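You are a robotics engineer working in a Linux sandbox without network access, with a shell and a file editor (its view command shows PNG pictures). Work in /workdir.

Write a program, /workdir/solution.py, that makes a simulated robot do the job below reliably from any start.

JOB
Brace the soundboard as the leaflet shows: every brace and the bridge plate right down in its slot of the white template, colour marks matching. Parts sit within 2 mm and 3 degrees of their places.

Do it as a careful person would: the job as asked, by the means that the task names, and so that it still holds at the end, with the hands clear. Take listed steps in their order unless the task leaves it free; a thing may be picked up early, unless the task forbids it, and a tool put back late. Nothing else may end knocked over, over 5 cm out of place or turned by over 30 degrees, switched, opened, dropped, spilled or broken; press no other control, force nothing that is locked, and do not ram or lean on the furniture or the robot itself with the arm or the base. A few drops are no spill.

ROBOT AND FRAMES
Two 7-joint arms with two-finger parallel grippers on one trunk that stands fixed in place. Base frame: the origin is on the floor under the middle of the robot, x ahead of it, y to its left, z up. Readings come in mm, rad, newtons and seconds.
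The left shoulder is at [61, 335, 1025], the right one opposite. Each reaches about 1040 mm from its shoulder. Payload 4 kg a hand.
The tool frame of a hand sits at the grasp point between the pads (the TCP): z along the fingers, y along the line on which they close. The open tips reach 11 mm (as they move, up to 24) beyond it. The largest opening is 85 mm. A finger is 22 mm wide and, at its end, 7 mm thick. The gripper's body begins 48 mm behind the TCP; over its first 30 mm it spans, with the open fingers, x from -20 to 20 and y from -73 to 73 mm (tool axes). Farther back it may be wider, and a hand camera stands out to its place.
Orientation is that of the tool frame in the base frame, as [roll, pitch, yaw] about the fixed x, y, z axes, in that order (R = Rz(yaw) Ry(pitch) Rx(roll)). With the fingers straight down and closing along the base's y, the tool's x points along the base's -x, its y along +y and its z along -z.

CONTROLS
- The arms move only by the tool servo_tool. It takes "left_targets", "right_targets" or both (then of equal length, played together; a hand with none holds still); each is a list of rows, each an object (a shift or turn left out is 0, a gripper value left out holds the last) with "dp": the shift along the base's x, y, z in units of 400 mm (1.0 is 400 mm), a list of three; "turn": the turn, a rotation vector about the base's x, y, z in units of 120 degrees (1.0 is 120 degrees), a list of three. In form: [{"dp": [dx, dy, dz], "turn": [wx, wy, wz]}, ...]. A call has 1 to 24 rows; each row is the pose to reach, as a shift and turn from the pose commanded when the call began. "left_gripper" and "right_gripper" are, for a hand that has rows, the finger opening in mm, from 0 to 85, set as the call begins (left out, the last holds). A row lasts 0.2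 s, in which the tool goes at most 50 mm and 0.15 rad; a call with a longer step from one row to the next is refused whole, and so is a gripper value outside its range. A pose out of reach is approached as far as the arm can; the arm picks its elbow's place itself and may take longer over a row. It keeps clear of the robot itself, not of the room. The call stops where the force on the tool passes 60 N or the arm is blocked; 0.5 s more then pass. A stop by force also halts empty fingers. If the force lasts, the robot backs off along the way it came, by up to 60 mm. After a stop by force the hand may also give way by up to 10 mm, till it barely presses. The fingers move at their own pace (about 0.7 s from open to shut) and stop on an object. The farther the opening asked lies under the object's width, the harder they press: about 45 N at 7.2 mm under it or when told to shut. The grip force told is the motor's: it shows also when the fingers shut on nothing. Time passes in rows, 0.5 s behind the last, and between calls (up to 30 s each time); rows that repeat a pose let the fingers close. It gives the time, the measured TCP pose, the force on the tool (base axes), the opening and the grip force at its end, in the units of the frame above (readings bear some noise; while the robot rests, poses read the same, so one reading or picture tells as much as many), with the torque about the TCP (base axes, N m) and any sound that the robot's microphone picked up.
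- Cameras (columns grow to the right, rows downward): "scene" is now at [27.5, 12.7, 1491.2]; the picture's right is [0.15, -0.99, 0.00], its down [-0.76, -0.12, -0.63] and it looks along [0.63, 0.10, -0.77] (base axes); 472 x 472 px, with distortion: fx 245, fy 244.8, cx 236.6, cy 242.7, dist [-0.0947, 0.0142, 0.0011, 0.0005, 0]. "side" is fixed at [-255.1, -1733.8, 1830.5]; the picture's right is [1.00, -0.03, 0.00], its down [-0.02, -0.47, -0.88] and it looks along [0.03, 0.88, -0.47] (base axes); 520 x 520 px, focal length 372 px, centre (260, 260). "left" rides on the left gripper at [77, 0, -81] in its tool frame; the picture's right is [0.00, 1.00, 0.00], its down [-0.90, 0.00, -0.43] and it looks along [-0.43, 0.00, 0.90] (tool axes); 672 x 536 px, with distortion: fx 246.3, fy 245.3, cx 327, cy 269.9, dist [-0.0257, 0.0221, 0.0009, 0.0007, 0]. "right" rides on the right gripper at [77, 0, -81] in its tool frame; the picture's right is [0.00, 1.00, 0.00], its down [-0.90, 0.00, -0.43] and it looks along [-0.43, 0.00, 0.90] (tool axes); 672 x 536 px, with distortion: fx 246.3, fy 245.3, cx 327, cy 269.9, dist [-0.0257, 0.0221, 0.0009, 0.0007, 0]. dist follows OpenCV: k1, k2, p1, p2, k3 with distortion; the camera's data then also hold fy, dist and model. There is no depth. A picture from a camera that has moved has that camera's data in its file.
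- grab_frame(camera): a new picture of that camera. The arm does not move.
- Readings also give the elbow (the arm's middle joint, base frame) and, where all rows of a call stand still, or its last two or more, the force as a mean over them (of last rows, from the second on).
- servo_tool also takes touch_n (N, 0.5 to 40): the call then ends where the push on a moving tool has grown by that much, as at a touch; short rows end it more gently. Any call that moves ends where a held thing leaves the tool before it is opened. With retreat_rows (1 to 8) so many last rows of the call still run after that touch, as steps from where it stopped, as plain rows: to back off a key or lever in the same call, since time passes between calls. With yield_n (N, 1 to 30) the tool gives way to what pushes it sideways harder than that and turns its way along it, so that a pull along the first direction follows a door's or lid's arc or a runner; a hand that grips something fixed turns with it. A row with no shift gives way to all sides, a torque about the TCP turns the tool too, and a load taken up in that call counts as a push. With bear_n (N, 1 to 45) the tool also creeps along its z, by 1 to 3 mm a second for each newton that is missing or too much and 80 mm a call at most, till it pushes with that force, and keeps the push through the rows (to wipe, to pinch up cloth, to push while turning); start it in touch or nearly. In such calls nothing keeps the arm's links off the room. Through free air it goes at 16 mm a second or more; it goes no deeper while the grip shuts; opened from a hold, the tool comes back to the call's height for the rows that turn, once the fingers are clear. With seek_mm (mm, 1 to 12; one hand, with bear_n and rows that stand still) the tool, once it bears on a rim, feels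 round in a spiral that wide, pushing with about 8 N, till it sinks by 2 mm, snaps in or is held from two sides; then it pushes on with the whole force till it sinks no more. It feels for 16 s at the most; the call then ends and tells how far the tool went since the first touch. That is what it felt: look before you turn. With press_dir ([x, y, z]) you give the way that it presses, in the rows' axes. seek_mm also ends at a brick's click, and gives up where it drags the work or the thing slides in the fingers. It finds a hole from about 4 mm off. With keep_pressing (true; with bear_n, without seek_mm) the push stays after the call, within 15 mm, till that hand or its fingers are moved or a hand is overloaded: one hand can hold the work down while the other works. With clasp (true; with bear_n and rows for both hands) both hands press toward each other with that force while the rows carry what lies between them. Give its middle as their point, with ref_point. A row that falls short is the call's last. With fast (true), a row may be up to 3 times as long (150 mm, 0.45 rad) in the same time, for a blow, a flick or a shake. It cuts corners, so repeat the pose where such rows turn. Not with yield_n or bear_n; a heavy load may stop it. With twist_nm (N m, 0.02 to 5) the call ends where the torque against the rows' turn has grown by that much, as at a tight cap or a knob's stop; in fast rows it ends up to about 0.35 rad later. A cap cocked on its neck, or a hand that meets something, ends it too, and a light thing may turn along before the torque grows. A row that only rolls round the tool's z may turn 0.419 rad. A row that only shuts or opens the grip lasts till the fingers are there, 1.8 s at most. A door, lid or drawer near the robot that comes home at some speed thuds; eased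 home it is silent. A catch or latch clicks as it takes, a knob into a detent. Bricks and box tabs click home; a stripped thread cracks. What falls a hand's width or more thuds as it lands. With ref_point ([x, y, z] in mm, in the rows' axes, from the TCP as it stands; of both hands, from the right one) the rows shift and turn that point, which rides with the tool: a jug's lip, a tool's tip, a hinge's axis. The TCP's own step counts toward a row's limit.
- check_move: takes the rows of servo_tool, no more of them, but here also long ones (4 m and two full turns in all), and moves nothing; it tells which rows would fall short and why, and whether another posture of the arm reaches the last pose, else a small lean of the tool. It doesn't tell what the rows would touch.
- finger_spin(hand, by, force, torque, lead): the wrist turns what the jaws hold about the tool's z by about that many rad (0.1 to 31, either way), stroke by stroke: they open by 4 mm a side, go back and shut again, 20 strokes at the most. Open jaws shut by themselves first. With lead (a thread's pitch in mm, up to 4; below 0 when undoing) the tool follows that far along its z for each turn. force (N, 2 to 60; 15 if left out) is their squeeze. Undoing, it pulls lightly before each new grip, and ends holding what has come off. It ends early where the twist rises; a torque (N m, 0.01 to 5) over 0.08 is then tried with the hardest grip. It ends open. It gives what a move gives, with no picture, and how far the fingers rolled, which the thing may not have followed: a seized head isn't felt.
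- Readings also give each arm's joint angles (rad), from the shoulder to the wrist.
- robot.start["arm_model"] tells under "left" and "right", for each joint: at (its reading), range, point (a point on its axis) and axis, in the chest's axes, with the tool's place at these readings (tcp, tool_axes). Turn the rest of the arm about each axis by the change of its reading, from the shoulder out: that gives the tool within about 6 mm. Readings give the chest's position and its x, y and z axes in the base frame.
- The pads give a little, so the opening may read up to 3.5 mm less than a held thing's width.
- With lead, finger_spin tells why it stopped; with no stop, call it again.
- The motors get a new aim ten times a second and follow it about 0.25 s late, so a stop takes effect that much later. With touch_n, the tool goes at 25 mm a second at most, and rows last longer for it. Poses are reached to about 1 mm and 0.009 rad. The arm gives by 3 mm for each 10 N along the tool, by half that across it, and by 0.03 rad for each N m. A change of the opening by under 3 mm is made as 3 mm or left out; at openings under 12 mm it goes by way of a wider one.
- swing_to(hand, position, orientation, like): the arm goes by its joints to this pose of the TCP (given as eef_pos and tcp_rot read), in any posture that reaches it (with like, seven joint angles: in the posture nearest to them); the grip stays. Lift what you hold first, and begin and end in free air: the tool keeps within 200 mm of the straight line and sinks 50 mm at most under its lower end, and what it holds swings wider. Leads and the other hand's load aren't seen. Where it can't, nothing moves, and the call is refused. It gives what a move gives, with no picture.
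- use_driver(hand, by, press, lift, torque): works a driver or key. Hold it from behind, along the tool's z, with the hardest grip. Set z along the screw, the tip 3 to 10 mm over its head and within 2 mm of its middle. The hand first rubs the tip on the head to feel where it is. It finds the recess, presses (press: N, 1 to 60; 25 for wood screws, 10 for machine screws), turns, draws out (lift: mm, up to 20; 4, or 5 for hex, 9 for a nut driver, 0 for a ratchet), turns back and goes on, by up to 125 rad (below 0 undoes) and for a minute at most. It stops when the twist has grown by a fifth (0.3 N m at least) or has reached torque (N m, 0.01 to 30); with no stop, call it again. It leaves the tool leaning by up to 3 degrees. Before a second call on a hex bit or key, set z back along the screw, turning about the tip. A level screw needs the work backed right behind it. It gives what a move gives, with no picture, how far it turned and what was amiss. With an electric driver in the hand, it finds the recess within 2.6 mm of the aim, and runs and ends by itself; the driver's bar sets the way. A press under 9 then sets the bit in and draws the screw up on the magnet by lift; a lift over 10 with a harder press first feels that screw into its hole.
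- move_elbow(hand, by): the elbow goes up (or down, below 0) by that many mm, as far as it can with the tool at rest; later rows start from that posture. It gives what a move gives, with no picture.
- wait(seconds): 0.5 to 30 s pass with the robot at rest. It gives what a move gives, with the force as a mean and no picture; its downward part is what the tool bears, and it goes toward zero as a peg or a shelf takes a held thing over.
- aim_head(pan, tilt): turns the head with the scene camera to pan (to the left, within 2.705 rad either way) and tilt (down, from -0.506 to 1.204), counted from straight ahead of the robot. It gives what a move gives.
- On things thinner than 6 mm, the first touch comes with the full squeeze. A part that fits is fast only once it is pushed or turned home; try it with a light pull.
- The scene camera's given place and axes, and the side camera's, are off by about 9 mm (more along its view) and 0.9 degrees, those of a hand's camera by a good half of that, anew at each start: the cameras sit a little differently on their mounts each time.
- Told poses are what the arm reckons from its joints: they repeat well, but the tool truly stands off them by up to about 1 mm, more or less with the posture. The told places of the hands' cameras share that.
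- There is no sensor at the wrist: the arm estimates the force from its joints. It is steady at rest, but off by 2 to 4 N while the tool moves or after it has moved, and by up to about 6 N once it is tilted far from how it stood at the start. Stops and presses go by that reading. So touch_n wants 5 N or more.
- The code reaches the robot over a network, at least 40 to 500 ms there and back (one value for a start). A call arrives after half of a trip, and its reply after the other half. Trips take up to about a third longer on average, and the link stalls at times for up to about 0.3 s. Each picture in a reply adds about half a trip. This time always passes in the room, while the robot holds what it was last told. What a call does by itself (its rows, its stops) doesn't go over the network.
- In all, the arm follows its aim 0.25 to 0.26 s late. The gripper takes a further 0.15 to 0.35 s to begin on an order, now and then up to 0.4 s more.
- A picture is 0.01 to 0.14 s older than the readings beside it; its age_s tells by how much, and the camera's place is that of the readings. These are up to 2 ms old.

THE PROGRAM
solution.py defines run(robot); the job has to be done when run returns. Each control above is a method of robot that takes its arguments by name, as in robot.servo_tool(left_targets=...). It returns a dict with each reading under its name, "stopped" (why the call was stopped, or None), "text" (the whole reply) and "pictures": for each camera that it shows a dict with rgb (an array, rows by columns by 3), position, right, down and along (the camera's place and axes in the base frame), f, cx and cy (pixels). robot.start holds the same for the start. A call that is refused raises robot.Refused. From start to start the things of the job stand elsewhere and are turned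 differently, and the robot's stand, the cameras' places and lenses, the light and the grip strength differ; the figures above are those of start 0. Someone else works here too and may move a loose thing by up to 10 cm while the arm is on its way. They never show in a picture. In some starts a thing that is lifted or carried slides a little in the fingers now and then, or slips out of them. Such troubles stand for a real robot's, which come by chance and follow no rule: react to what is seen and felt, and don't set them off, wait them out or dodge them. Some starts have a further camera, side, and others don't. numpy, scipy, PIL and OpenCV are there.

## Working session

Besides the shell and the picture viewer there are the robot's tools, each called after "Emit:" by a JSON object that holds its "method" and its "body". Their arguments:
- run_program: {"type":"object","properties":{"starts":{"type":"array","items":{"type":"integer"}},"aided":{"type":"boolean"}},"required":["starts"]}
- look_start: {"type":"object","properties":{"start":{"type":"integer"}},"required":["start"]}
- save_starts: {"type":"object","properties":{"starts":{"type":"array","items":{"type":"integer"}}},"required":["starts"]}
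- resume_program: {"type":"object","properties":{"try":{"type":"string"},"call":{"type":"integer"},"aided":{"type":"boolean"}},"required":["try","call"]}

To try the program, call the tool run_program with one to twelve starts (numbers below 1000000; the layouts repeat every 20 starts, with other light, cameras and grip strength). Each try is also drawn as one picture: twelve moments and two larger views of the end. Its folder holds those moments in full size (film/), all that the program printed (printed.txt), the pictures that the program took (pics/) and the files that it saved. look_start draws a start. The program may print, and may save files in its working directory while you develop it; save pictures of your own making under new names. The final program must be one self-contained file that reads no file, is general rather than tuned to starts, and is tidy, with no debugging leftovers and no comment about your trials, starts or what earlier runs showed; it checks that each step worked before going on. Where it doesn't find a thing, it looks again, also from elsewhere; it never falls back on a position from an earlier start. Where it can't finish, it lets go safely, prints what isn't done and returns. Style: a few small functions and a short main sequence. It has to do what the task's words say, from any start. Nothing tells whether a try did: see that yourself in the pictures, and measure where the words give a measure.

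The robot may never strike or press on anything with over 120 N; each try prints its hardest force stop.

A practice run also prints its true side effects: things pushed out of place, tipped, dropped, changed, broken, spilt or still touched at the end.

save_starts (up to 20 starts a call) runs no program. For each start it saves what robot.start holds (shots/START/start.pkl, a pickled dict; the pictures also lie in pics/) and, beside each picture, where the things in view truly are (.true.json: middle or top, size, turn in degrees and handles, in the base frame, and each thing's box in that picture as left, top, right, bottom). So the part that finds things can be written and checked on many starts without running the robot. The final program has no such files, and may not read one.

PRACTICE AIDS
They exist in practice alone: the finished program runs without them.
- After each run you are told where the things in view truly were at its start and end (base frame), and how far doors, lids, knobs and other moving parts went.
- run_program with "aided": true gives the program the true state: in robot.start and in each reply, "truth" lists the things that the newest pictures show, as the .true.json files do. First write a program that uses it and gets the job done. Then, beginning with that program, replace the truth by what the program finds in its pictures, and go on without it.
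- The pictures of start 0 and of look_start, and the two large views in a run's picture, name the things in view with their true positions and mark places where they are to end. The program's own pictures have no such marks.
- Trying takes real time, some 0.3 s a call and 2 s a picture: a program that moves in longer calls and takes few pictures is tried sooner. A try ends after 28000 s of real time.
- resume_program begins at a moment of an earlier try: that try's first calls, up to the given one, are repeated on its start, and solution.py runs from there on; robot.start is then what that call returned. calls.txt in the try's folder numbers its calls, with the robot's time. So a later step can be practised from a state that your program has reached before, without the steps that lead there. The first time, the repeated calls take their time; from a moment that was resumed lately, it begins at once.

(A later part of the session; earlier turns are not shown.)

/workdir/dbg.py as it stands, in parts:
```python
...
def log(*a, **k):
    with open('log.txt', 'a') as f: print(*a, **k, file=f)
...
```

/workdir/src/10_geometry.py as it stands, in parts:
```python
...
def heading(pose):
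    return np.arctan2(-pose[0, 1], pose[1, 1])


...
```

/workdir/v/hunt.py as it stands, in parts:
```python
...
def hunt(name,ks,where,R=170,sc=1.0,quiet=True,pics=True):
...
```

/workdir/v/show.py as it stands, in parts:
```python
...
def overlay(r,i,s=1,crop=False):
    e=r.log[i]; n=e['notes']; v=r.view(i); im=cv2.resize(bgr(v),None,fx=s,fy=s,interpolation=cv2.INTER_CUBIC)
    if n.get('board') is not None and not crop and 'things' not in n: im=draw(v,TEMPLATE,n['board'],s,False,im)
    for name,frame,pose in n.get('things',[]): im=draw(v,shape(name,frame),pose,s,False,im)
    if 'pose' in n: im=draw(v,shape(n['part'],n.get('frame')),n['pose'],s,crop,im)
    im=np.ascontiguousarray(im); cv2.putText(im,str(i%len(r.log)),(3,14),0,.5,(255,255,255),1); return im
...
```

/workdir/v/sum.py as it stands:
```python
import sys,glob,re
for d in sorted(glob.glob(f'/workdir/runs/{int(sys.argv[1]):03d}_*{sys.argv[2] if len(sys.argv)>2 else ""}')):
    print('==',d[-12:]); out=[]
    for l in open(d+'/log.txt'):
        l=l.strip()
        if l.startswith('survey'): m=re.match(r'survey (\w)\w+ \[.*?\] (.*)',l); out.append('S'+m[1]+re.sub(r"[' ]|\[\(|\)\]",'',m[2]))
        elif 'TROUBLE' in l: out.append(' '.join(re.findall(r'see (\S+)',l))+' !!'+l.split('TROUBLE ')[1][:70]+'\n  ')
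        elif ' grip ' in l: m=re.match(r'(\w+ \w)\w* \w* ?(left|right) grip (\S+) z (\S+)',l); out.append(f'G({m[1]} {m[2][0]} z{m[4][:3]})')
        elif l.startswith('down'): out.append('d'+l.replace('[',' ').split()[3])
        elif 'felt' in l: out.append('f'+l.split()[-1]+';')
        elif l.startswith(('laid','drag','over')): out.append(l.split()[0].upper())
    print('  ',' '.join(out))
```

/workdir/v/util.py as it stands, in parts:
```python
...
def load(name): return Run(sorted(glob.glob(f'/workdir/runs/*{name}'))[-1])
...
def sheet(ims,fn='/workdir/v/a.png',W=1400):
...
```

Emit:
{"method": "run_program", "body": {"starts": [108,109,114,116,119,100,103,105,111,117]}}

```text
start 108: the program ran to its end; ended at 747 s after 538 calls; force stops 0; side effects: none; picture: runs/025_start108/film.png
truly, at the start (base frame, mm): red-marked cross brace middle [519.0, 224.0, 747.0], turned 2.0 degrees; blue-marked cross brace middle [543.0, -257.0, 747.0], turned 2.0 degrees; thick upper brace middle [482.0, -325.0, 748.0], turned -3.0 degrees; long tone bar middle [759.0, 299.0, 747.0], turned -85.0 degrees; short tone bar middle [423.0, 367.0, 747.0], turned -18.0 degrees; short brace middle [514.0, 326.0, 745.0], turned -84.0 degrees; short brace middle [667.0, 309.0, 745.0], turned -10.0 degrees; short brace middle [676.0, 371.0, 745.0], turned -121.0 degrees; short brace middle [451.0, -287.0, 745.0], turned -3.0 degrees; short brace middle [439.0, -411.0, 745.0], turned 168.0 degrees; short brace middle [611.0, -300.0, 745.0], turned 15.0 degrees; rosewood bridge plate middle [707.0, -361.0, 759.0], turned -16.0 degrees; spruce soundboard middle [552.0, -9.0, 754.0], turned -90.0 degrees; wing nut middle [557.0, 622.0, 759.0], turned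 -48.0 degrees; wing nut middle [602.0, 622.0, 759.0], turned -48.0 degrees
truly, at the end (base frame, mm): red-marked cross brace middle [530.0, 3.0, 770.0], turned -43.0 degrees; blue-marked cross brace middle [574.0, 3.0, 770.0], turned -137.0 degrees; thick upper brace middle [552.0, -157.0, 771.0], turned -180.0 degrees; long tone bar middle [566.0, 93.0, 769.0], turned 15.0 degrees; short tone bar middle [524.0, 126.0, 769.0], turned 24.0 degrees; short brace middle [481.0, -5.0, 768.0], turned -133.0 degrees; short brace middle [446.0, 29.0, 768.0], turned 47.0 degrees; short brace middle [623.0, -5.0, 768.0], turned -47.0 degrees; short brace middle [503.0, -121.0, 768.0], turned -67.0 degrees; rosewood bridge plate middle [552.0, 37.0, 764.0], turned -90.0 degrees; wing nut middle [557.0, 622.0, 759.0], turned -48.0 degrees; wing nut middle [557.0, 680.0, 759.0], turned -70.0 degrees; wing nut middle [602.0, 622.0, 759.0], turned -48.0 degrees; wing nut middle [602.0, 680.0, 759.0], turned -70.0 degrees; wing nut middle [557.0, 738.0, 759.0], turned -55.0 degrees; wing nut board middle [602.0, 680.0, 750.0], turned -90.0 degrees
the left arm stopped: stopped in row 9 (left hand): the held thing left the tool
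the left arm stopped: stopped in row 9 (left hand): the held thing left the tool

start 109: the program ran to its end; ended at 701 s after 434 calls; force stops 0; side effects: none; picture: runs/025_start109/film.png
truly, at the start (base frame, mm): red-marked cross brace middle [465.0, 296.0, 747.0], turned 2.0 degrees; blue-marked cross brace middle [532.0, -212.0, 747.0], turned -174.0 degrees; thick upper brace middle [474.0, -269.0, 748.0], turned -4.0 degrees; long tone bar middle [691.0, 292.0, 747.0], turned -95.0 degrees; short tone bar middle [512.0, 343.0, 747.0], turned -14.0 degrees; short brace middle [621.0, 340.0, 745.0], turned 176.0 degrees; short brace middle [522.0, 396.0, 745.0], turned 1.0 degrees; short brace middle [608.0, 425.0, 745.0], turned -151.0 degrees; short brace middle [503.0, -376.0, 745.0], turned -21.0 degrees; short brace middle [349.0, -344.0, 745.0], turned -104.0 degrees; short brace middle [566.0, -317.0, 745.0], turned 7.0 degrees; rosewood bridge plate middle [643.0, -325.0, 759.0], turned -1.0 degrees; spruce soundboard middle [502.0, 41.0, 754.0], turned -90.0 degrees; wing nut middle [507.0, 672.0, 759.0], turned -48.0 degrees; wing nut middle [552.0, 672.0, 759.0], turned -48.0 degrees; brass locating pin middle [600.0, 702.0, 766.0], turned -90.0 degrees
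truly, at the end (base frame, mm): red-marked cross brace middle [480.0, 53.0, 770.0], turned -43.0 degrees; blue-marked cross brace middle [524.0, 52.0, 770.0], turned -137.0 degrees; thick upper brace middle [502.0, -108.0, 771.0], turned -180.0 degrees; long tone bar middle [691.0, 292.0, 747.0], turned -95.0 degrees; short tone bar middle [512.0, 343.0, 747.0], turned -14.0 degrees; short brace middle [621.0, 340.0, 745.0], turned 176.0 degrees; short brace middle [522.0, 396.0, 745.0], turned 1.0 degrees; short brace middle [608.0, 425.0, 745.0], turned -151.0 degrees; short brace middle [503.0, -376.0, 745.0], turned -21.0 degrees; short brace middle [349.0, -344.0, 745.0], turned -104.0 degrees; short brace middle [566.0, -317.0, 745.0], turned 7.0 degrees; rosewood bridge plate middle [502.0, 86.0, 764.0], turned -90.0 degrees; wing nut middle [507.0, 672.0, 759.0], turned -48.0 degrees; wing nut middle [552.0, 672.0, 759.0], turned -48.0 degrees; wing nut middle [507.0, 730.0, 759.0], turned -70.0 degrees; wing nut middle [552.0, 730.0, 759.0], turned -70.0 degrees
Stopped, as the long tone bar was not found. Not in place: long tone bar, short tone bar, short brace, short brace, short brace, short brace, short brace, short brace.

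start 114: the program ran to its end; ended at 652 s after 461 calls; force stops 0; side effects: none; picture: runs/025_start114/film.png
truly, at the start (base frame, mm): red-marked cross brace middle [519.0, 347.0, 747.0], turned -10.0 degrees; blue-marked cross brace middle [573.0, -146.0, 747.0], turned 4.0 degrees; thick upper brace middle [485.0, -208.0, 748.0], turned 9.0 degrees; long tone bar middle [509.0, 413.0, 747.0], turned -1.0 degrees; short tone bar middle [463.0, 525.0, 747.0], turned 99.0 degrees; short brace middle [723.0, 385.0, 745.0], turned -2.0 degrees; short brace middle [681.0, 480.0, 745.0], turned -156.0 degrees; short brace middle [547.0, 528.0, 745.0], turned 139.0 degrees; short brace middle [565.0, -318.0, 745.0], turned 24.0 degrees; short brace middle [476.0, -316.0, 745.0], turned 78.0 degrees; short brace middle [509.0, -270.0, 745.0], turned 2.0 degrees; rosewood bridge plate middle [667.0, -250.0, 759.0], turned -27.0 degrees; spruce soundboard middle [552.0, 91.0, 754.0], turned -90.0 degrees; wing nut middle [557.0, 722.0, 759.0], turned -48.0 degrees; wing nut middle [602.0, 722.0, 759.0], turned -48.0 degrees; wing nut middle [557.0, 780.0, 759.0], turned -70.0 degrees
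truly, at the end (base frame, mm): red-marked cross brace middle [530.0, 102.0, 770.0], turned -43.0 degrees; blue-marked cross brace middle [574.0, 102.0, 770.0], turned -137.0 degrees; thick upper brace middle [552.0, -58.0, 771.0], turned 180.0 degrees; long tone bar middle [566.0, 193.0, 769.0], turned -164.0 degrees; short tone bar middle [524.0, 226.0, 769.0], turned 23.0 degrees; short brace middle [445.0, 129.0, 768.0], turned -133.0 degrees; short brace middle [623.0, 95.0, 768.0], turned 133.0 degrees; short brace middle [481.0, 95.0, 768.0], turned -133.0 degrees; short brace middle [602.0, -21.0, 768.0], turned 67.0 degrees; short brace middle [502.0, -20.0, 768.0], turned 113.0 degrees; rosewood bridge plate middle [551.0, 136.0, 764.0], turned -90.0 degrees; wing nut middle [557.0, 722.0, 759.0], turned -48.0 degrees; wing nut middle [602.0, 722.0, 759.0], turned -48.0 degrees; blue fret eraser middle [647.0, -630.0, 752.0], turned -97.0 degrees; wing nut middle [557.0, 780.0, 759.0], turned -70.0 degrees; wing nut middle [602.0, 780.0, 759.0], turned -70.0 degrees

start 116: the program ran to its end; ended at 756 s after 461 calls; force stops 0; side effects: none; picture: runs/025_start116/film.png
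truly, at the start (base frame, mm): red-marked cross brace middle [481.0, 320.0, 747.0], turned 0.0 degrees; blue-marked cross brace middle [514.0, -209.0, 747.0], turned 4.0 degrees; thick upper brace middle [505.0, -281.0, 748.0], turned 0.0 degrees; long tone bar middle [445.0, 416.0, 747.0], turned 163.0 degrees; short tone bar middle [745.0, 315.0, 747.0], turned 167.0 degrees; short brace middle [526.0, 355.0, 745.0], turned -12.0 degrees; short brace middle [635.0, 372.0, 745.0], turned 13.0 degrees; short brace middle [670.0, 410.0, 745.0], turned -1.0 degrees; short brace middle [380.0, -351.0, 745.0], turned 11.0 degrees; short brace middle [518.0, -312.0, 745.0], turned 4.0 degrees; short brace middle [466.0, -354.0, 745.0], turned -14.0 degrees; rosewood bridge plate middle [660.0, -332.0, 759.0], turned 4.0 degrees; wing nut middle [507.0, 672.0, 759.0], turned -48.0 degrees; wing nut middle [552.0, 672.0, 759.0], turned -48.0 degrees; brass locating pin middle [600.0, 702.0, 766.0], turned -90.0 degrees; wing nut middle [507.0, 730.0, 759.0], turned -70.0 degrees
truly, at the end (base frame, mm): red-marked cross brace middle [480.0, 53.0, 770.0], turned -43.0 degrees; blue-marked cross brace middle [524.0, 53.0, 770.0], turned -137.0 degrees; thick upper brace middle [501.0, -108.0, 771.0], turned 0.0 degrees; long tone bar middle [517.0, 143.0, 769.0], turned 16.0 degrees; short tone bar middle [474.0, 177.0, 769.0], turned -156.0 degrees; short brace middle [609.0, 79.0, 768.0], turned -46.0 degrees; short brace middle [431.0, 45.0, 768.0], turned -133.0 degrees; short brace middle [395.0, 79.0, 768.0], turned -134.0 degrees; short brace middle [552.0, -70.0, 768.0], turned -113.0 degrees; short brace middle [452.0, -71.0, 768.0], turned 112.0 degrees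; short brace middle [573.0, 45.0, 768.0], turned 133.0 degrees; rosewood bridge plate middle [502.0, 86.0, 764.0], turned -90.0 degrees; wing nut middle [507.0, 672.0, 759.0], turned -48.0 degrees; wing nut middle [552.0, 672.0, 759.0], turned -48.0 degrees; wing nut middle [507.0, 730.0, 759.0], turned -70.0 degrees; wing nut middle [552.0, 730.0, 759.0], turned -70.0 degrees

start 119: the program ran to its end; ended at 599 s after 455 calls; force stops 0; side effects: none; picture: runs/025_start119/film.png
truly, at the start (base frame, mm): red-marked cross brace middle [509.0, 225.0, 747.0], turned -2.0 degrees; blue-marked cross brace middle [531.0, -263.0, 747.0], turned -10.0 degrees; thick upper brace middle [421.0, -326.0, 748.0], turned 5.0 degrees; long tone bar middle [470.0, 281.0, 747.0], turned 169.0 degrees; short tone bar middle [438.0, 441.0, 747.0], turned 43.0 degrees; short brace middle [728.0, 281.0, 745.0], turned -19.0 degrees; short brace middle [593.0, 328.0, 745.0], turned 96.0 degrees; short brace middle [596.0, 401.0, 745.0], turned -66.0 degrees; short brace middle [398.0, -365.0, 745.0], turned -14.0 degrees; short brace middle [468.0, -424.0, 745.0], turned -42.0 degrees; short brace middle [605.0, -359.0, 745.0], turned -31.0 degrees; rosewood bridge plate middle [705.0, -378.0, 759.0], turned -32.0 degrees; spruce soundboard middle [502.0, -9.0, 754.0], turned -90.0 degrees; wing nut middle [507.0, 622.0, 759.0], turned -48.0 degrees; wing nut middle [552.0, 622.0, 759.0], turned -48.0 degrees; brass locating pin middle [600.0, 652.0, 766.0], turned -90.0 degrees
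truly, at the end (base frame, mm): red-marked cross brace middle [480.0, 2.0, 770.0], turned -43.0 degrees; blue-marked cross brace middle [525.0, 3.0, 770.0], turned -137.0 degrees; thick upper brace middle [502.0, -158.0, 771.0], turned 180.0 degrees; long tone bar middle [516.0, 92.0, 769.0], turned 16.0 degrees; short tone bar middle [474.0, 127.0, 769.0], turned -156.0 degrees; short brace middle [453.0, -120.0, 768.0], turned -67.0 degrees; short brace middle [431.0, -4.0, 768.0], turned 47.0 degrees; short brace middle [395.0, 29.0, 768.0], turned -133.0 degrees; short brace middle [552.0, -120.0, 768.0], turned -113.0 degrees; short brace middle [573.0, -5.0, 768.0], turned -47.0 degrees; short brace middle [609.0, 30.0, 768.0], turned -46.0 degrees; rosewood bridge plate middle [501.0, 36.0, 764.0], turned -90.0 degrees; wing nut middle [507.0, 622.0, 759.0], turned -48.0 degrees; wing nut middle [507.0, 680.0, 759.0], turned -70.0 degrees; wing nut middle [552.0, 622.0, 759.0], turned -48.0 degrees; wing nut middle [552.0, 680.0, 759.0], turned -70.0 degrees

start 100: the program ran to its end; ended at 668 s after 465 calls; force stops 0; side effects: none; picture: runs/025_start100/film.png
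truly, at the start (base frame, mm): red-marked cross brace middle [627.0, 372.0, 747.0], turned 0.0 degrees; blue-marked cross brace middle [607.0, -166.0, 747.0], turned 7.0 degrees; thick upper brace middle [586.0, -222.0, 748.0], turned -4.0 degrees; long tone bar middle [533.0, 412.0, 747.0], turned 11.0 degrees; short tone bar middle [543.0, 461.0, 747.0], turned 10.0 degrees; short brace middle [816.0, 364.0, 745.0], turned 34.0 degrees; short brace middle [711.0, 473.0, 745.0], turned 16.0 degrees; short brace middle [668.0, 553.0, 745.0], turned 118.0 degrees; short brace middle [459.0, -300.0, 745.0], turned -19.0 degrees; short brace middle [661.0, -282.0, 745.0], turned 177.0 degrees; short brace middle [565.0, -323.0, 745.0], turned -21.0 degrees; rosewood bridge plate middle [735.0, -265.0, 759.0], turned -5.0 degrees; spruce soundboard middle [602.0, 91.0, 754.0], turned -90.0 degrees; bridge plate rest middle [735.0, -265.0, 748.0], turned -95.0 degrees
truly, at the end (base frame, mm): red-marked cross brace middle [581.0, 102.0, 770.0], turned -43.0 degrees; blue-marked cross brace middle [624.0, 102.0, 770.0], turned -137.0 degrees; thick upper brace middle [602.0, -58.0, 771.0], turned 0.0 degrees; long tone bar middle [616.0, 192.0, 769.0], turned -165.0 degrees; short tone bar middle [574.0, 227.0, 769.0], turned -156.0 degrees; short brace middle [495.0, 129.0, 768.0], turned -133.0 degrees; short brace middle [672.0, 95.0, 768.0], turned -47.0 degrees; short brace middle [708.0, 129.0, 768.0], turned 133.0 degrees; short brace middle [651.0, -20.0, 768.0], turned 67.0 degrees; short brace middle [531.0, 95.0, 768.0], turned 47.0 degrees; short brace middle [553.0, -21.0, 768.0], turned -66.0 degrees; rosewood bridge plate middle [602.0, 136.0,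 764.0], turned -90.0 degrees; wing nut middle [607.0, 722.0, 759.0], turned -48.0 degrees; wing nut middle [652.0, 722.0, 759.0], turned -48.0 degrees; wing nut middle [607.0, 780.0, 759.0], turned -70.0 degrees; blue fret eraser middle [697.0, -630.0, 752.0], turned -97.0 degrees

start 103: the program ran to its end; ended at 676 s after 491 calls; force stops 0; side effects: none; picture: runs/025_start103/film.png
truly, at the start (base frame, mm): red-marked cross brace middle [411.0, 359.0, 747.0], turned 3.0 degrees; blue-marked cross brace middle [429.0, -166.0, 747.0], turned -4.0 degrees; thick upper brace middle [424.0, -222.0, 748.0], turned -8.0 degrees; long tone bar middle [661.0, 476.0, 747.0], turned -161.0 degrees; short tone bar middle [335.0, 460.0, 747.0], turned 111.0 degrees; short brace middle [631.0, 330.0, 745.0], turned -1.0 degrees; short brace middle [413.0, 472.0, 745.0], turned -28.0 degrees; short brace middle [594.0, 408.0, 745.0], turned -26.0 degrees; short brace middle [422.0, -319.0, 745.0], turned 2.0 degrees; short brace middle [323.0, -301.0, 745.0], turned 141.0 degrees; short brace middle [523.0, -303.0, 745.0], turned 6.0 degrees; rosewood bridge plate middle [691.0, -257.0, 759.0], turned 36.0 degrees; spruce soundboard middle [452.0, 91.0, 754.0], turned -90.0 degrees; wing nut middle [457.0, 722.0, 759.0], turned -48.0 degrees; wing nut middle [502.0, 722.0, 759.0], turned -48.0 degrees; brass locating pin middle [550.0, 752.0, 766.0], turned -90.0 degrees
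truly, at the end (base frame, mm): red-marked cross brace middle [430.0, 102.0, 770.0], turned -43.0 degrees; blue-marked cross brace middle [474.0, 103.0, 770.0], turned -137.0 degrees; thick upper brace middle [452.0, -58.0, 771.0], turned -180.0 degrees; long tone bar middle [466.0, 193.0, 769.0], turned -164.0 degrees; short tone bar middle [424.0, 226.0, 769.0], turned 23.0 degrees; short brace middle [345.0, 129.0, 768.0], turned -133.0 degrees; short brace middle [381.0, 95.0, 768.0], turned -133.0 degrees; short brace middle [523.0, 95.0, 768.0], turned 133.0 degrees; short brace middle [402.0, -21.0, 768.0], turned -67.0 degrees; rosewood bridge plate middle [453.0, 136.0, 764.0], turned -90.0 degrees; wing nut middle [457.0, 722.0, 759.0], turned -48.0 degrees; blue fret eraser middle [547.0, -630.0, 752.0], turned -97.0 degrees; wing nut middle [502.0, 722.0, 759.0], turned -48.0 degrees; brass slide middle [567.0, -715.0, 769.0], turned -90.0 degrees; wing nut middle [457.0, 780.0, 759.0], turned -70.0 degrees; wing nut middle [502.0, 780.0, 759.0], turned -70.0 degrees
the long tone bar is no longer where it was seen

start 105: the program ran to its end; ended at 737 s after 495 calls; force stops 0; side effects: none; picture: runs/025_start105/film.png
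truly, at the start (base frame, mm): red-marked cross brace middle [452.0, 368.0, 747.0], turned -2.0 degrees; blue-marked cross brace middle [417.0, -153.0, 747.0], turned 2.0 degrees; thick upper brace middle [357.0, -206.0, 748.0], turned 12.0 degrees; long tone bar middle [436.0, 545.0, 747.0], turned 161.0 degrees; short tone bar middle [322.0, 484.0, 747.0], turned 81.0 degrees; short brace middle [584.0, 434.0, 745.0], turned -21.0 degrees; short brace middle [481.0, 442.0, 745.0], turned -66.0 degrees; short brace middle [568.0, 495.0, 745.0], turned -3.0 degrees; short brace middle [356.0, -313.0, 745.0], turned -30.0 degrees; short brace middle [329.0, -254.0, 745.0], turned -178.0 degrees; short brace middle [510.0, -241.0, 745.0], turned 5.0 degrees; rosewood bridge plate middle [597.0, -293.0, 759.0], turned 5.0 degrees; spruce soundboard middle [452.0, 91.0, 754.0], turned -90.0 degrees; wing nut middle [457.0, 722.0, 759.0], turned -48.0 degrees; wing nut middle [502.0, 722.0, 759.0], turned -48.0 degrees; wing nut middle [457.0, 780.0, 759.0], turned -70.0 degrees
truly, at the end (base frame, mm): red-marked cross brace middle [430.0, 102.0, 770.0], turned -43.0 degrees; blue-marked cross brace middle [474.0, 102.0, 770.0], turned -137.0 degrees; thick upper brace middle [452.0, -58.0, 771.0], turned 180.0 degrees; long tone bar middle [466.0, 192.0, 769.0], turned 16.0 degrees; short tone bar middle [424.0, 226.0, 769.0], turned -156.0 degrees; short brace middle [345.0, 128.0, 768.0], turned -133.0 degrees; short brace middle [523.0, 95.0, 768.0], turned -47.0 degrees; short brace middle [402.0, -20.0, 768.0], turned -67.0 degrees; short brace middle [502.0, -20.0, 768.0], turned -112.0 degrees; short brace middle [381.0, 94.0, 768.0], turned -133.0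 degrees; rosewood bridge plate middle [453.0, 136.0, 764.0], turned -90.0 degrees; blue fret eraser middle [547.0, -630.0, 752.0], turned -97.0 degrees; wing nut middle [457.0, 722.0, 759.0], turned -48.0 degrees; wing nut middle [502.0, 722.0, 759.0], turned -48.0 degrees; brass slide middle [567.0, -715.0, 769.0], turned -90.0 degrees; wing nut middle [457.0, 780.0, 759.0], turned -70.0 degrees
the left arm stopped: stopped in row 4 (left hand): the held thing left the tool

start 111: the program ran to its end; ended at 731 s after 459 calls; force stops 0; side effects: none; picture: runs/025_start111/film.png
truly, at the start (base frame, mm): red-marked cross brace middle [535.0, 371.0, 747.0], turned -1.0 degrees; blue-marked cross brace middle [546.0, -166.0, 747.0], turned -3.0 degrees; thick upper brace middle [572.0, -223.0, 748.0], turned -8.0 degrees; long tone bar middle [497.0, 417.0, 747.0], turned 1.0 degrees; short tone bar middle [461.0, 472.0, 747.0], turned 157.0 degrees; short brace middle [640.0, 342.0, 745.0], turned -3.0 degrees; short brace middle [661.0, 407.0, 745.0], turned -4.0 degrees; short brace middle [653.0, 480.0, 745.0], turned -62.0 degrees; short brace middle [489.0, -311.0, 745.0], turned -5.0 degrees; short brace middle [401.0, -288.0, 745.0], turned 175.0 degrees; short brace middle [602.0, -299.0, 745.0], turned 30.0 degrees; rosewood bridge plate middle [794.0, -217.0, 759.0], turned -36.0 degrees; spruce soundboard middle [552.0, 91.0, 754.0], turned -90.0 degrees; wing nut middle [557.0, 722.0, 759.0], turned -48.0 degrees; wing nut middle [602.0, 722.0, 759.0], turned -48.0 degrees; wing nut middle [557.0, 780.0, 759.0], turned -70.0 degrees
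truly, at the end (base frame, mm): red-marked cross brace middle [530.0, 103.0, 770.0], turned -43.0 degrees; blue-marked cross brace middle [574.0, 103.0, 770.0], turned -137.0 degrees; thick upper brace middle [551.0, -58.0, 771.0], turned 180.0 degrees; long tone bar middle [567.0, 192.0, 769.0], turned 16.0 degrees; short tone bar middle [524.0, 227.0, 769.0], turned -156.0 degrees; short brace middle [481.0, 95.0, 768.0], turned -134.0 degrees; short brace middle [445.0, 129.0, 768.0], turned -133.0 degrees; short brace middle [622.0, 95.0, 768.0], turned 133.0 degrees; short brace middle [601.0, -20.0, 768.0], turned -113.0 degrees; short brace middle [503.0, -20.0, 768.0], turned 113.0 degrees; rosewood bridge plate middle [552.0, 136.0, 764.0], turned -90.0 degrees; wing nut middle [557.0, 722.0, 759.0], turned -48.0 degrees; wing nut middle [602.0, 722.0, 759.0], turned -48.0 degrees; blue fret eraser middle [647.0, -630.0, 752.0], turned -97.0 degrees; brass slide middle [667.0, -715.0, 769.0], turned -90.0 degrees; wing nut board middle [602.0, 780.0, 750.0], turned -90.0 degrees

start 117: the program ran to its end; ended at 614 s after 460 calls; force stops 0; side effects: none; picture: runs/025_start117/film.png
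truly, at the start (base frame, mm): red-marked cross brace middle [503.0, 231.0, 747.0], turned 2.0 degrees; blue-marked cross brace middle [495.0, -271.0, 747.0], turned -179.0 degrees; thick upper brace middle [421.0, -303.0, 748.0], turned -1.0 degrees; long tone bar middle [497.0, 327.0, 747.0], turned -134.0 degrees; short tone bar middle [644.0, 446.0, 747.0], turned 157.0 degrees; short brace middle [644.0, 284.0, 745.0], turned -26.0 degrees; short brace middle [628.0, 342.0, 745.0], turned 94.0 degrees; short brace middle [596.0, 376.0, 745.0], turned 104.0 degrees; short brace middle [501.0, -349.0, 745.0], turned 17.0 degrees; short brace middle [384.0, -416.0, 745.0], turned 119.0 degrees; short brace middle [384.0, -357.0, 745.0], turned -21.0 degrees; rosewood bridge plate middle [648.0, -390.0, 759.0], turned 13.0 degrees; spruce soundboard middle [502.0, -9.0, 754.0], turned -90.0 degrees; wing nut middle [507.0, 622.0, 759.0], turned -48.0 degrees; wing nut middle [552.0, 622.0, 759.0], turned -48.0 degrees; brass locating pin middle [600.0, 652.0, 766.0], turned -90.0 degrees
truly, at the end (base frame, mm): red-marked cross brace middle [480.0, 3.0, 770.0], turned -43.0 degrees; blue-marked cross brace middle [524.0, 3.0, 770.0], turned -137.0 degrees; thick upper brace middle [502.0, -158.0, 771.0], turned 0.0 degrees; long tone bar middle [516.0, 93.0, 769.0], turned -164.0 degrees; short tone bar middle [474.0, 127.0, 769.0], turned -156.0 degrees; short brace middle [452.0, -120.0, 768.0], turned -67.0 degrees; short brace middle [395.0, 29.0, 768.0], turned 47.0 degrees; short brace middle [432.0, -5.0, 768.0], turned -133.0 degrees; short brace middle [608.0, 29.0, 768.0], turned -47.0 degrees; short brace middle [573.0, -5.0, 768.0], turned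 -47.0 degrees; short brace middle [552.0, -120.0, 768.0], turned -113.0 degrees; rosewood bridge plate middle [502.0, 36.0, 764.0], turned -90.0 degrees; wing nut middle [507.0, 622.0, 759.0], turned -48.0 degrees; wing nut middle [507.0, 680.0, 759.0], turned -70.0 degrees; wing nut middle [552.0, 622.0, 759.0], turned -48.0 degrees; wing nut middle [552.0, 680.0, 759.0], turned -70.0 degrees
```

```bash
cd /workdir/v; python sum.py 25 | cut -c1-520 | sed 's/G([a-z]* [a-z] \([lr]\) z7[45][0-9])/\1/g; s/G([a-z]* [a-z] \([lr]\) z739)/\1/g'; python - <<'E'
from hunt import *
r=load('025_start109')
I=[i for i,e in enumerate(r.log) if 'things' in e['notes']][:2]
for n,f,p in r.log[I[1]]['notes']['things']: print(n,p[:3,3].round(),round(np.degrees(heading(p))))
ims=hunt('025_start109',[2,3,4],(691,292),170,1.0,False)
sheet(ims+[overlay(r,I[1]-1)[:300],overlay(r,I[1])[:300]])
E
```

```text
== 025_start100
   Sr6 Sl6 r f-0.45; l d1.81 f-0.70; r d1.34 f-0.58; r d2.4 f0.05; l d3.58 d3.48 d3.68 f-0.74; l d1.13 f-1.12; l d0.8 f-0.84; r d1.72 f-0.04; r d1.87 f-0.02; r d1.65 f-0.50; l d1.92 f-0.97; l d1.6 f-0.59;
== 025_start103
   Sr6 Sl6 r f-0.18; l d2.15 f-0.88; r d1.77 f-0.64; r d2.25 f0.13; 1.00 0.50 !!the long tone bar is no longer where it was seen
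   Sllongto,610,510,741 Sllongto,610,510,742 l d1.48 f-0.82; l d1.52 f-1.17; l d1.18 f-1.13; r d2.06 f-0.23; r d1.1 f-0.70; r d1.47 f-0.19; l d1.46 f-0.50; l d1.62 f-0.88;
== 025_start105
   Sr6 Sl6 r f-0.47; l d1.54 f-0.88; r d6.14 d1.95 f-0.42; r d0.54 f0.16; l  !!the left arm stopped: stopped in row 4 (left hand): the held thing lef
   Sllongto,437,528,740 Sllongto,437,527,741 l d0.79 f-1.14; l d1.45 f-0.89; l d1.26 f-0.80; l d-0.38 f-0.72; r d1.83 f-0.11; r d1.57 f-0.37; r d1.26 f-0.78; l d1.84 f-0.61;
== 025_start108
   Sr6 Sl6 r f-0.34; l d1.22 f-0.50; r d6.63 d6.71 d2.21 f-0.83; r d1.19 f0.13; l d1.76 f-0.55; l  !!the left arm stopped: stopped in row 9 (left hand): the held thing lef
   Slshortt,439,332,741 Slshortt,438,332,742 l d1.1 f-1.11; l  !!the left arm stopped: stopped in row 9 (left hand): the held thing lef
   Slshortb,539,260,740 Slshortb,539,260,741 l d0.99 f-0.97; r d1.84 f-0.15; r d1.57 f-0.68; r d1.11 f-0.17; l d1.54 f-0.55; l d1.24 f-0.53;
== 025_start109
   Sr6 Sl6 r f-0.48; l d1.72 f-0.19; r d6.01 d1.61 f-0.61; r d2.24 f0.49; Sr[] Sr[] Sr[] Sl[] Sr[] Sl[] Sl5 Sr3 Sr[] Sr[] Sr[] Sl[] Sr[] Sl[] Sl5 Sr3 Sr[] Sr[] Sr[] Sl[] Sr[] Sl[] Sl4 Sr3
== 025_start111
   Sr6 Sl6 r f-0.26; l d1.18 f-0.81; r d1.78 f-0.53; r d2.4 f0.09; l d1.1 f-1.09; l d0.22 f-0.95; l d0.59 f-1.01; r d1.98 f-0.03; r d1.6 f-0.57; r d1.77 f-0.08; l d0.77 f-0.67; l d0.15 f-0.17;
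== 025_start114
   Sr6 Sl6 r f-0.30; l d1.79 f-0.68; r d5.08 d1.98 f-0.69; r d2.13 f0.33; l d1.72 f-0.94; l d1.7 f-0.72; l d1.56 f-0.94; l d1.44 f-0.68; r d1.15 f-0.23; r d1.75 f-0.14; r d1.91 f-0.47; l d1.16 f-0.62;
== 025_start116
   Sr6 Sl6 r f0.11; l d1.71 f-0.70; r d2.39 f-0.47; r d2.22 f0.19; l d3.86 d1.36 f-0.74; l d2.17 f-0.89; l d1.27 f-0.80; r d1.61 f-0.37; r d1.16 f-0.72; r d1.95 f0.04; l d1.73 f-0.57; l d1.83 f-0.75;
== 025_start117
   Sr6 Sl6 r f-0.56; l d1.49 f-0.98; r d1.51 f-0.59; r d1.79 f0.35; l d1.66 f1.60; f-0.60; l d0.95 f-0.93; r d2.23 f-0.25; r d1.5 f-0.65; r d0.75 f-0.87; l d0.78 f-0.57; l d1.2 f-0.83; l d2.25 f-0.06;
== 025_start119
   Sr6 Sl6 r f-0.28; l d1.37 f-0.44; r d1.43 f-0.73; r d2.38 f0.19; l d1.22 f-0.95; l d1.5 f-0.55; r d1.6 f-0.07; r d1.8 f-0.72; r d0.78 f-0.56; l d0.67 f-0.76; l d0.88 f-0.48; l d1.56 f-0.60;
red cross brace [465. 295. 740.] 2
short tone bar [512. 342. 741.] 166
short brace [522. 395. 740.] -179
short brace [608. 424. 740.] 29
short brace [621. 339. 740.] 176
short brace [697. 351. 740.] -94
025_start109 survey 2 47 [ 543. -321.  740.] []
025_start109 survey 3 50 [547. 380. 740.] []
     [691. 292. 747.] 86 0.08 1 1 0.98 0.92 [ -1.  -1.  -7.  -5.  72. -16.]
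     [691. 292. 747.] -94 -0.08 1 1 0.98 0.92 [  1.   1.  -7.   5. -72. -16.]
   ~ [691. 292. 747.] 86 0.08 1 1 0.65 0.32 [  0.  -2.  -7.   1.  73. -18.]
   ~ [691. 292. 747.] -94 -0.08 1 1 0.38 0.23 [ -0.  -0.  -2.  -2. -27.  13.]
     [693. 321. 747.] 92 0.08 1 1 0.08 0.61 [ -12.   -0.   -6.   -1.   50. -108.]
     [693. 321. 747.] -88 -0.08 1 1 0.08 0.61 [  12.    0.   -6.    1.  -50. -108.]
   ~ [693. 321. 747.] 92 0.08 1 1 0.12 0.21 [ -14.   -1.   -4.   -6.   39. -101.]
   ~ [693. 321. 747.] -88 -0.08 1 1 0.00 0.20 [  11.   -1.   -0.   -1.  -37. -104.]
025_start109 survey 4 53 [ 430. -211.  740.] []
```

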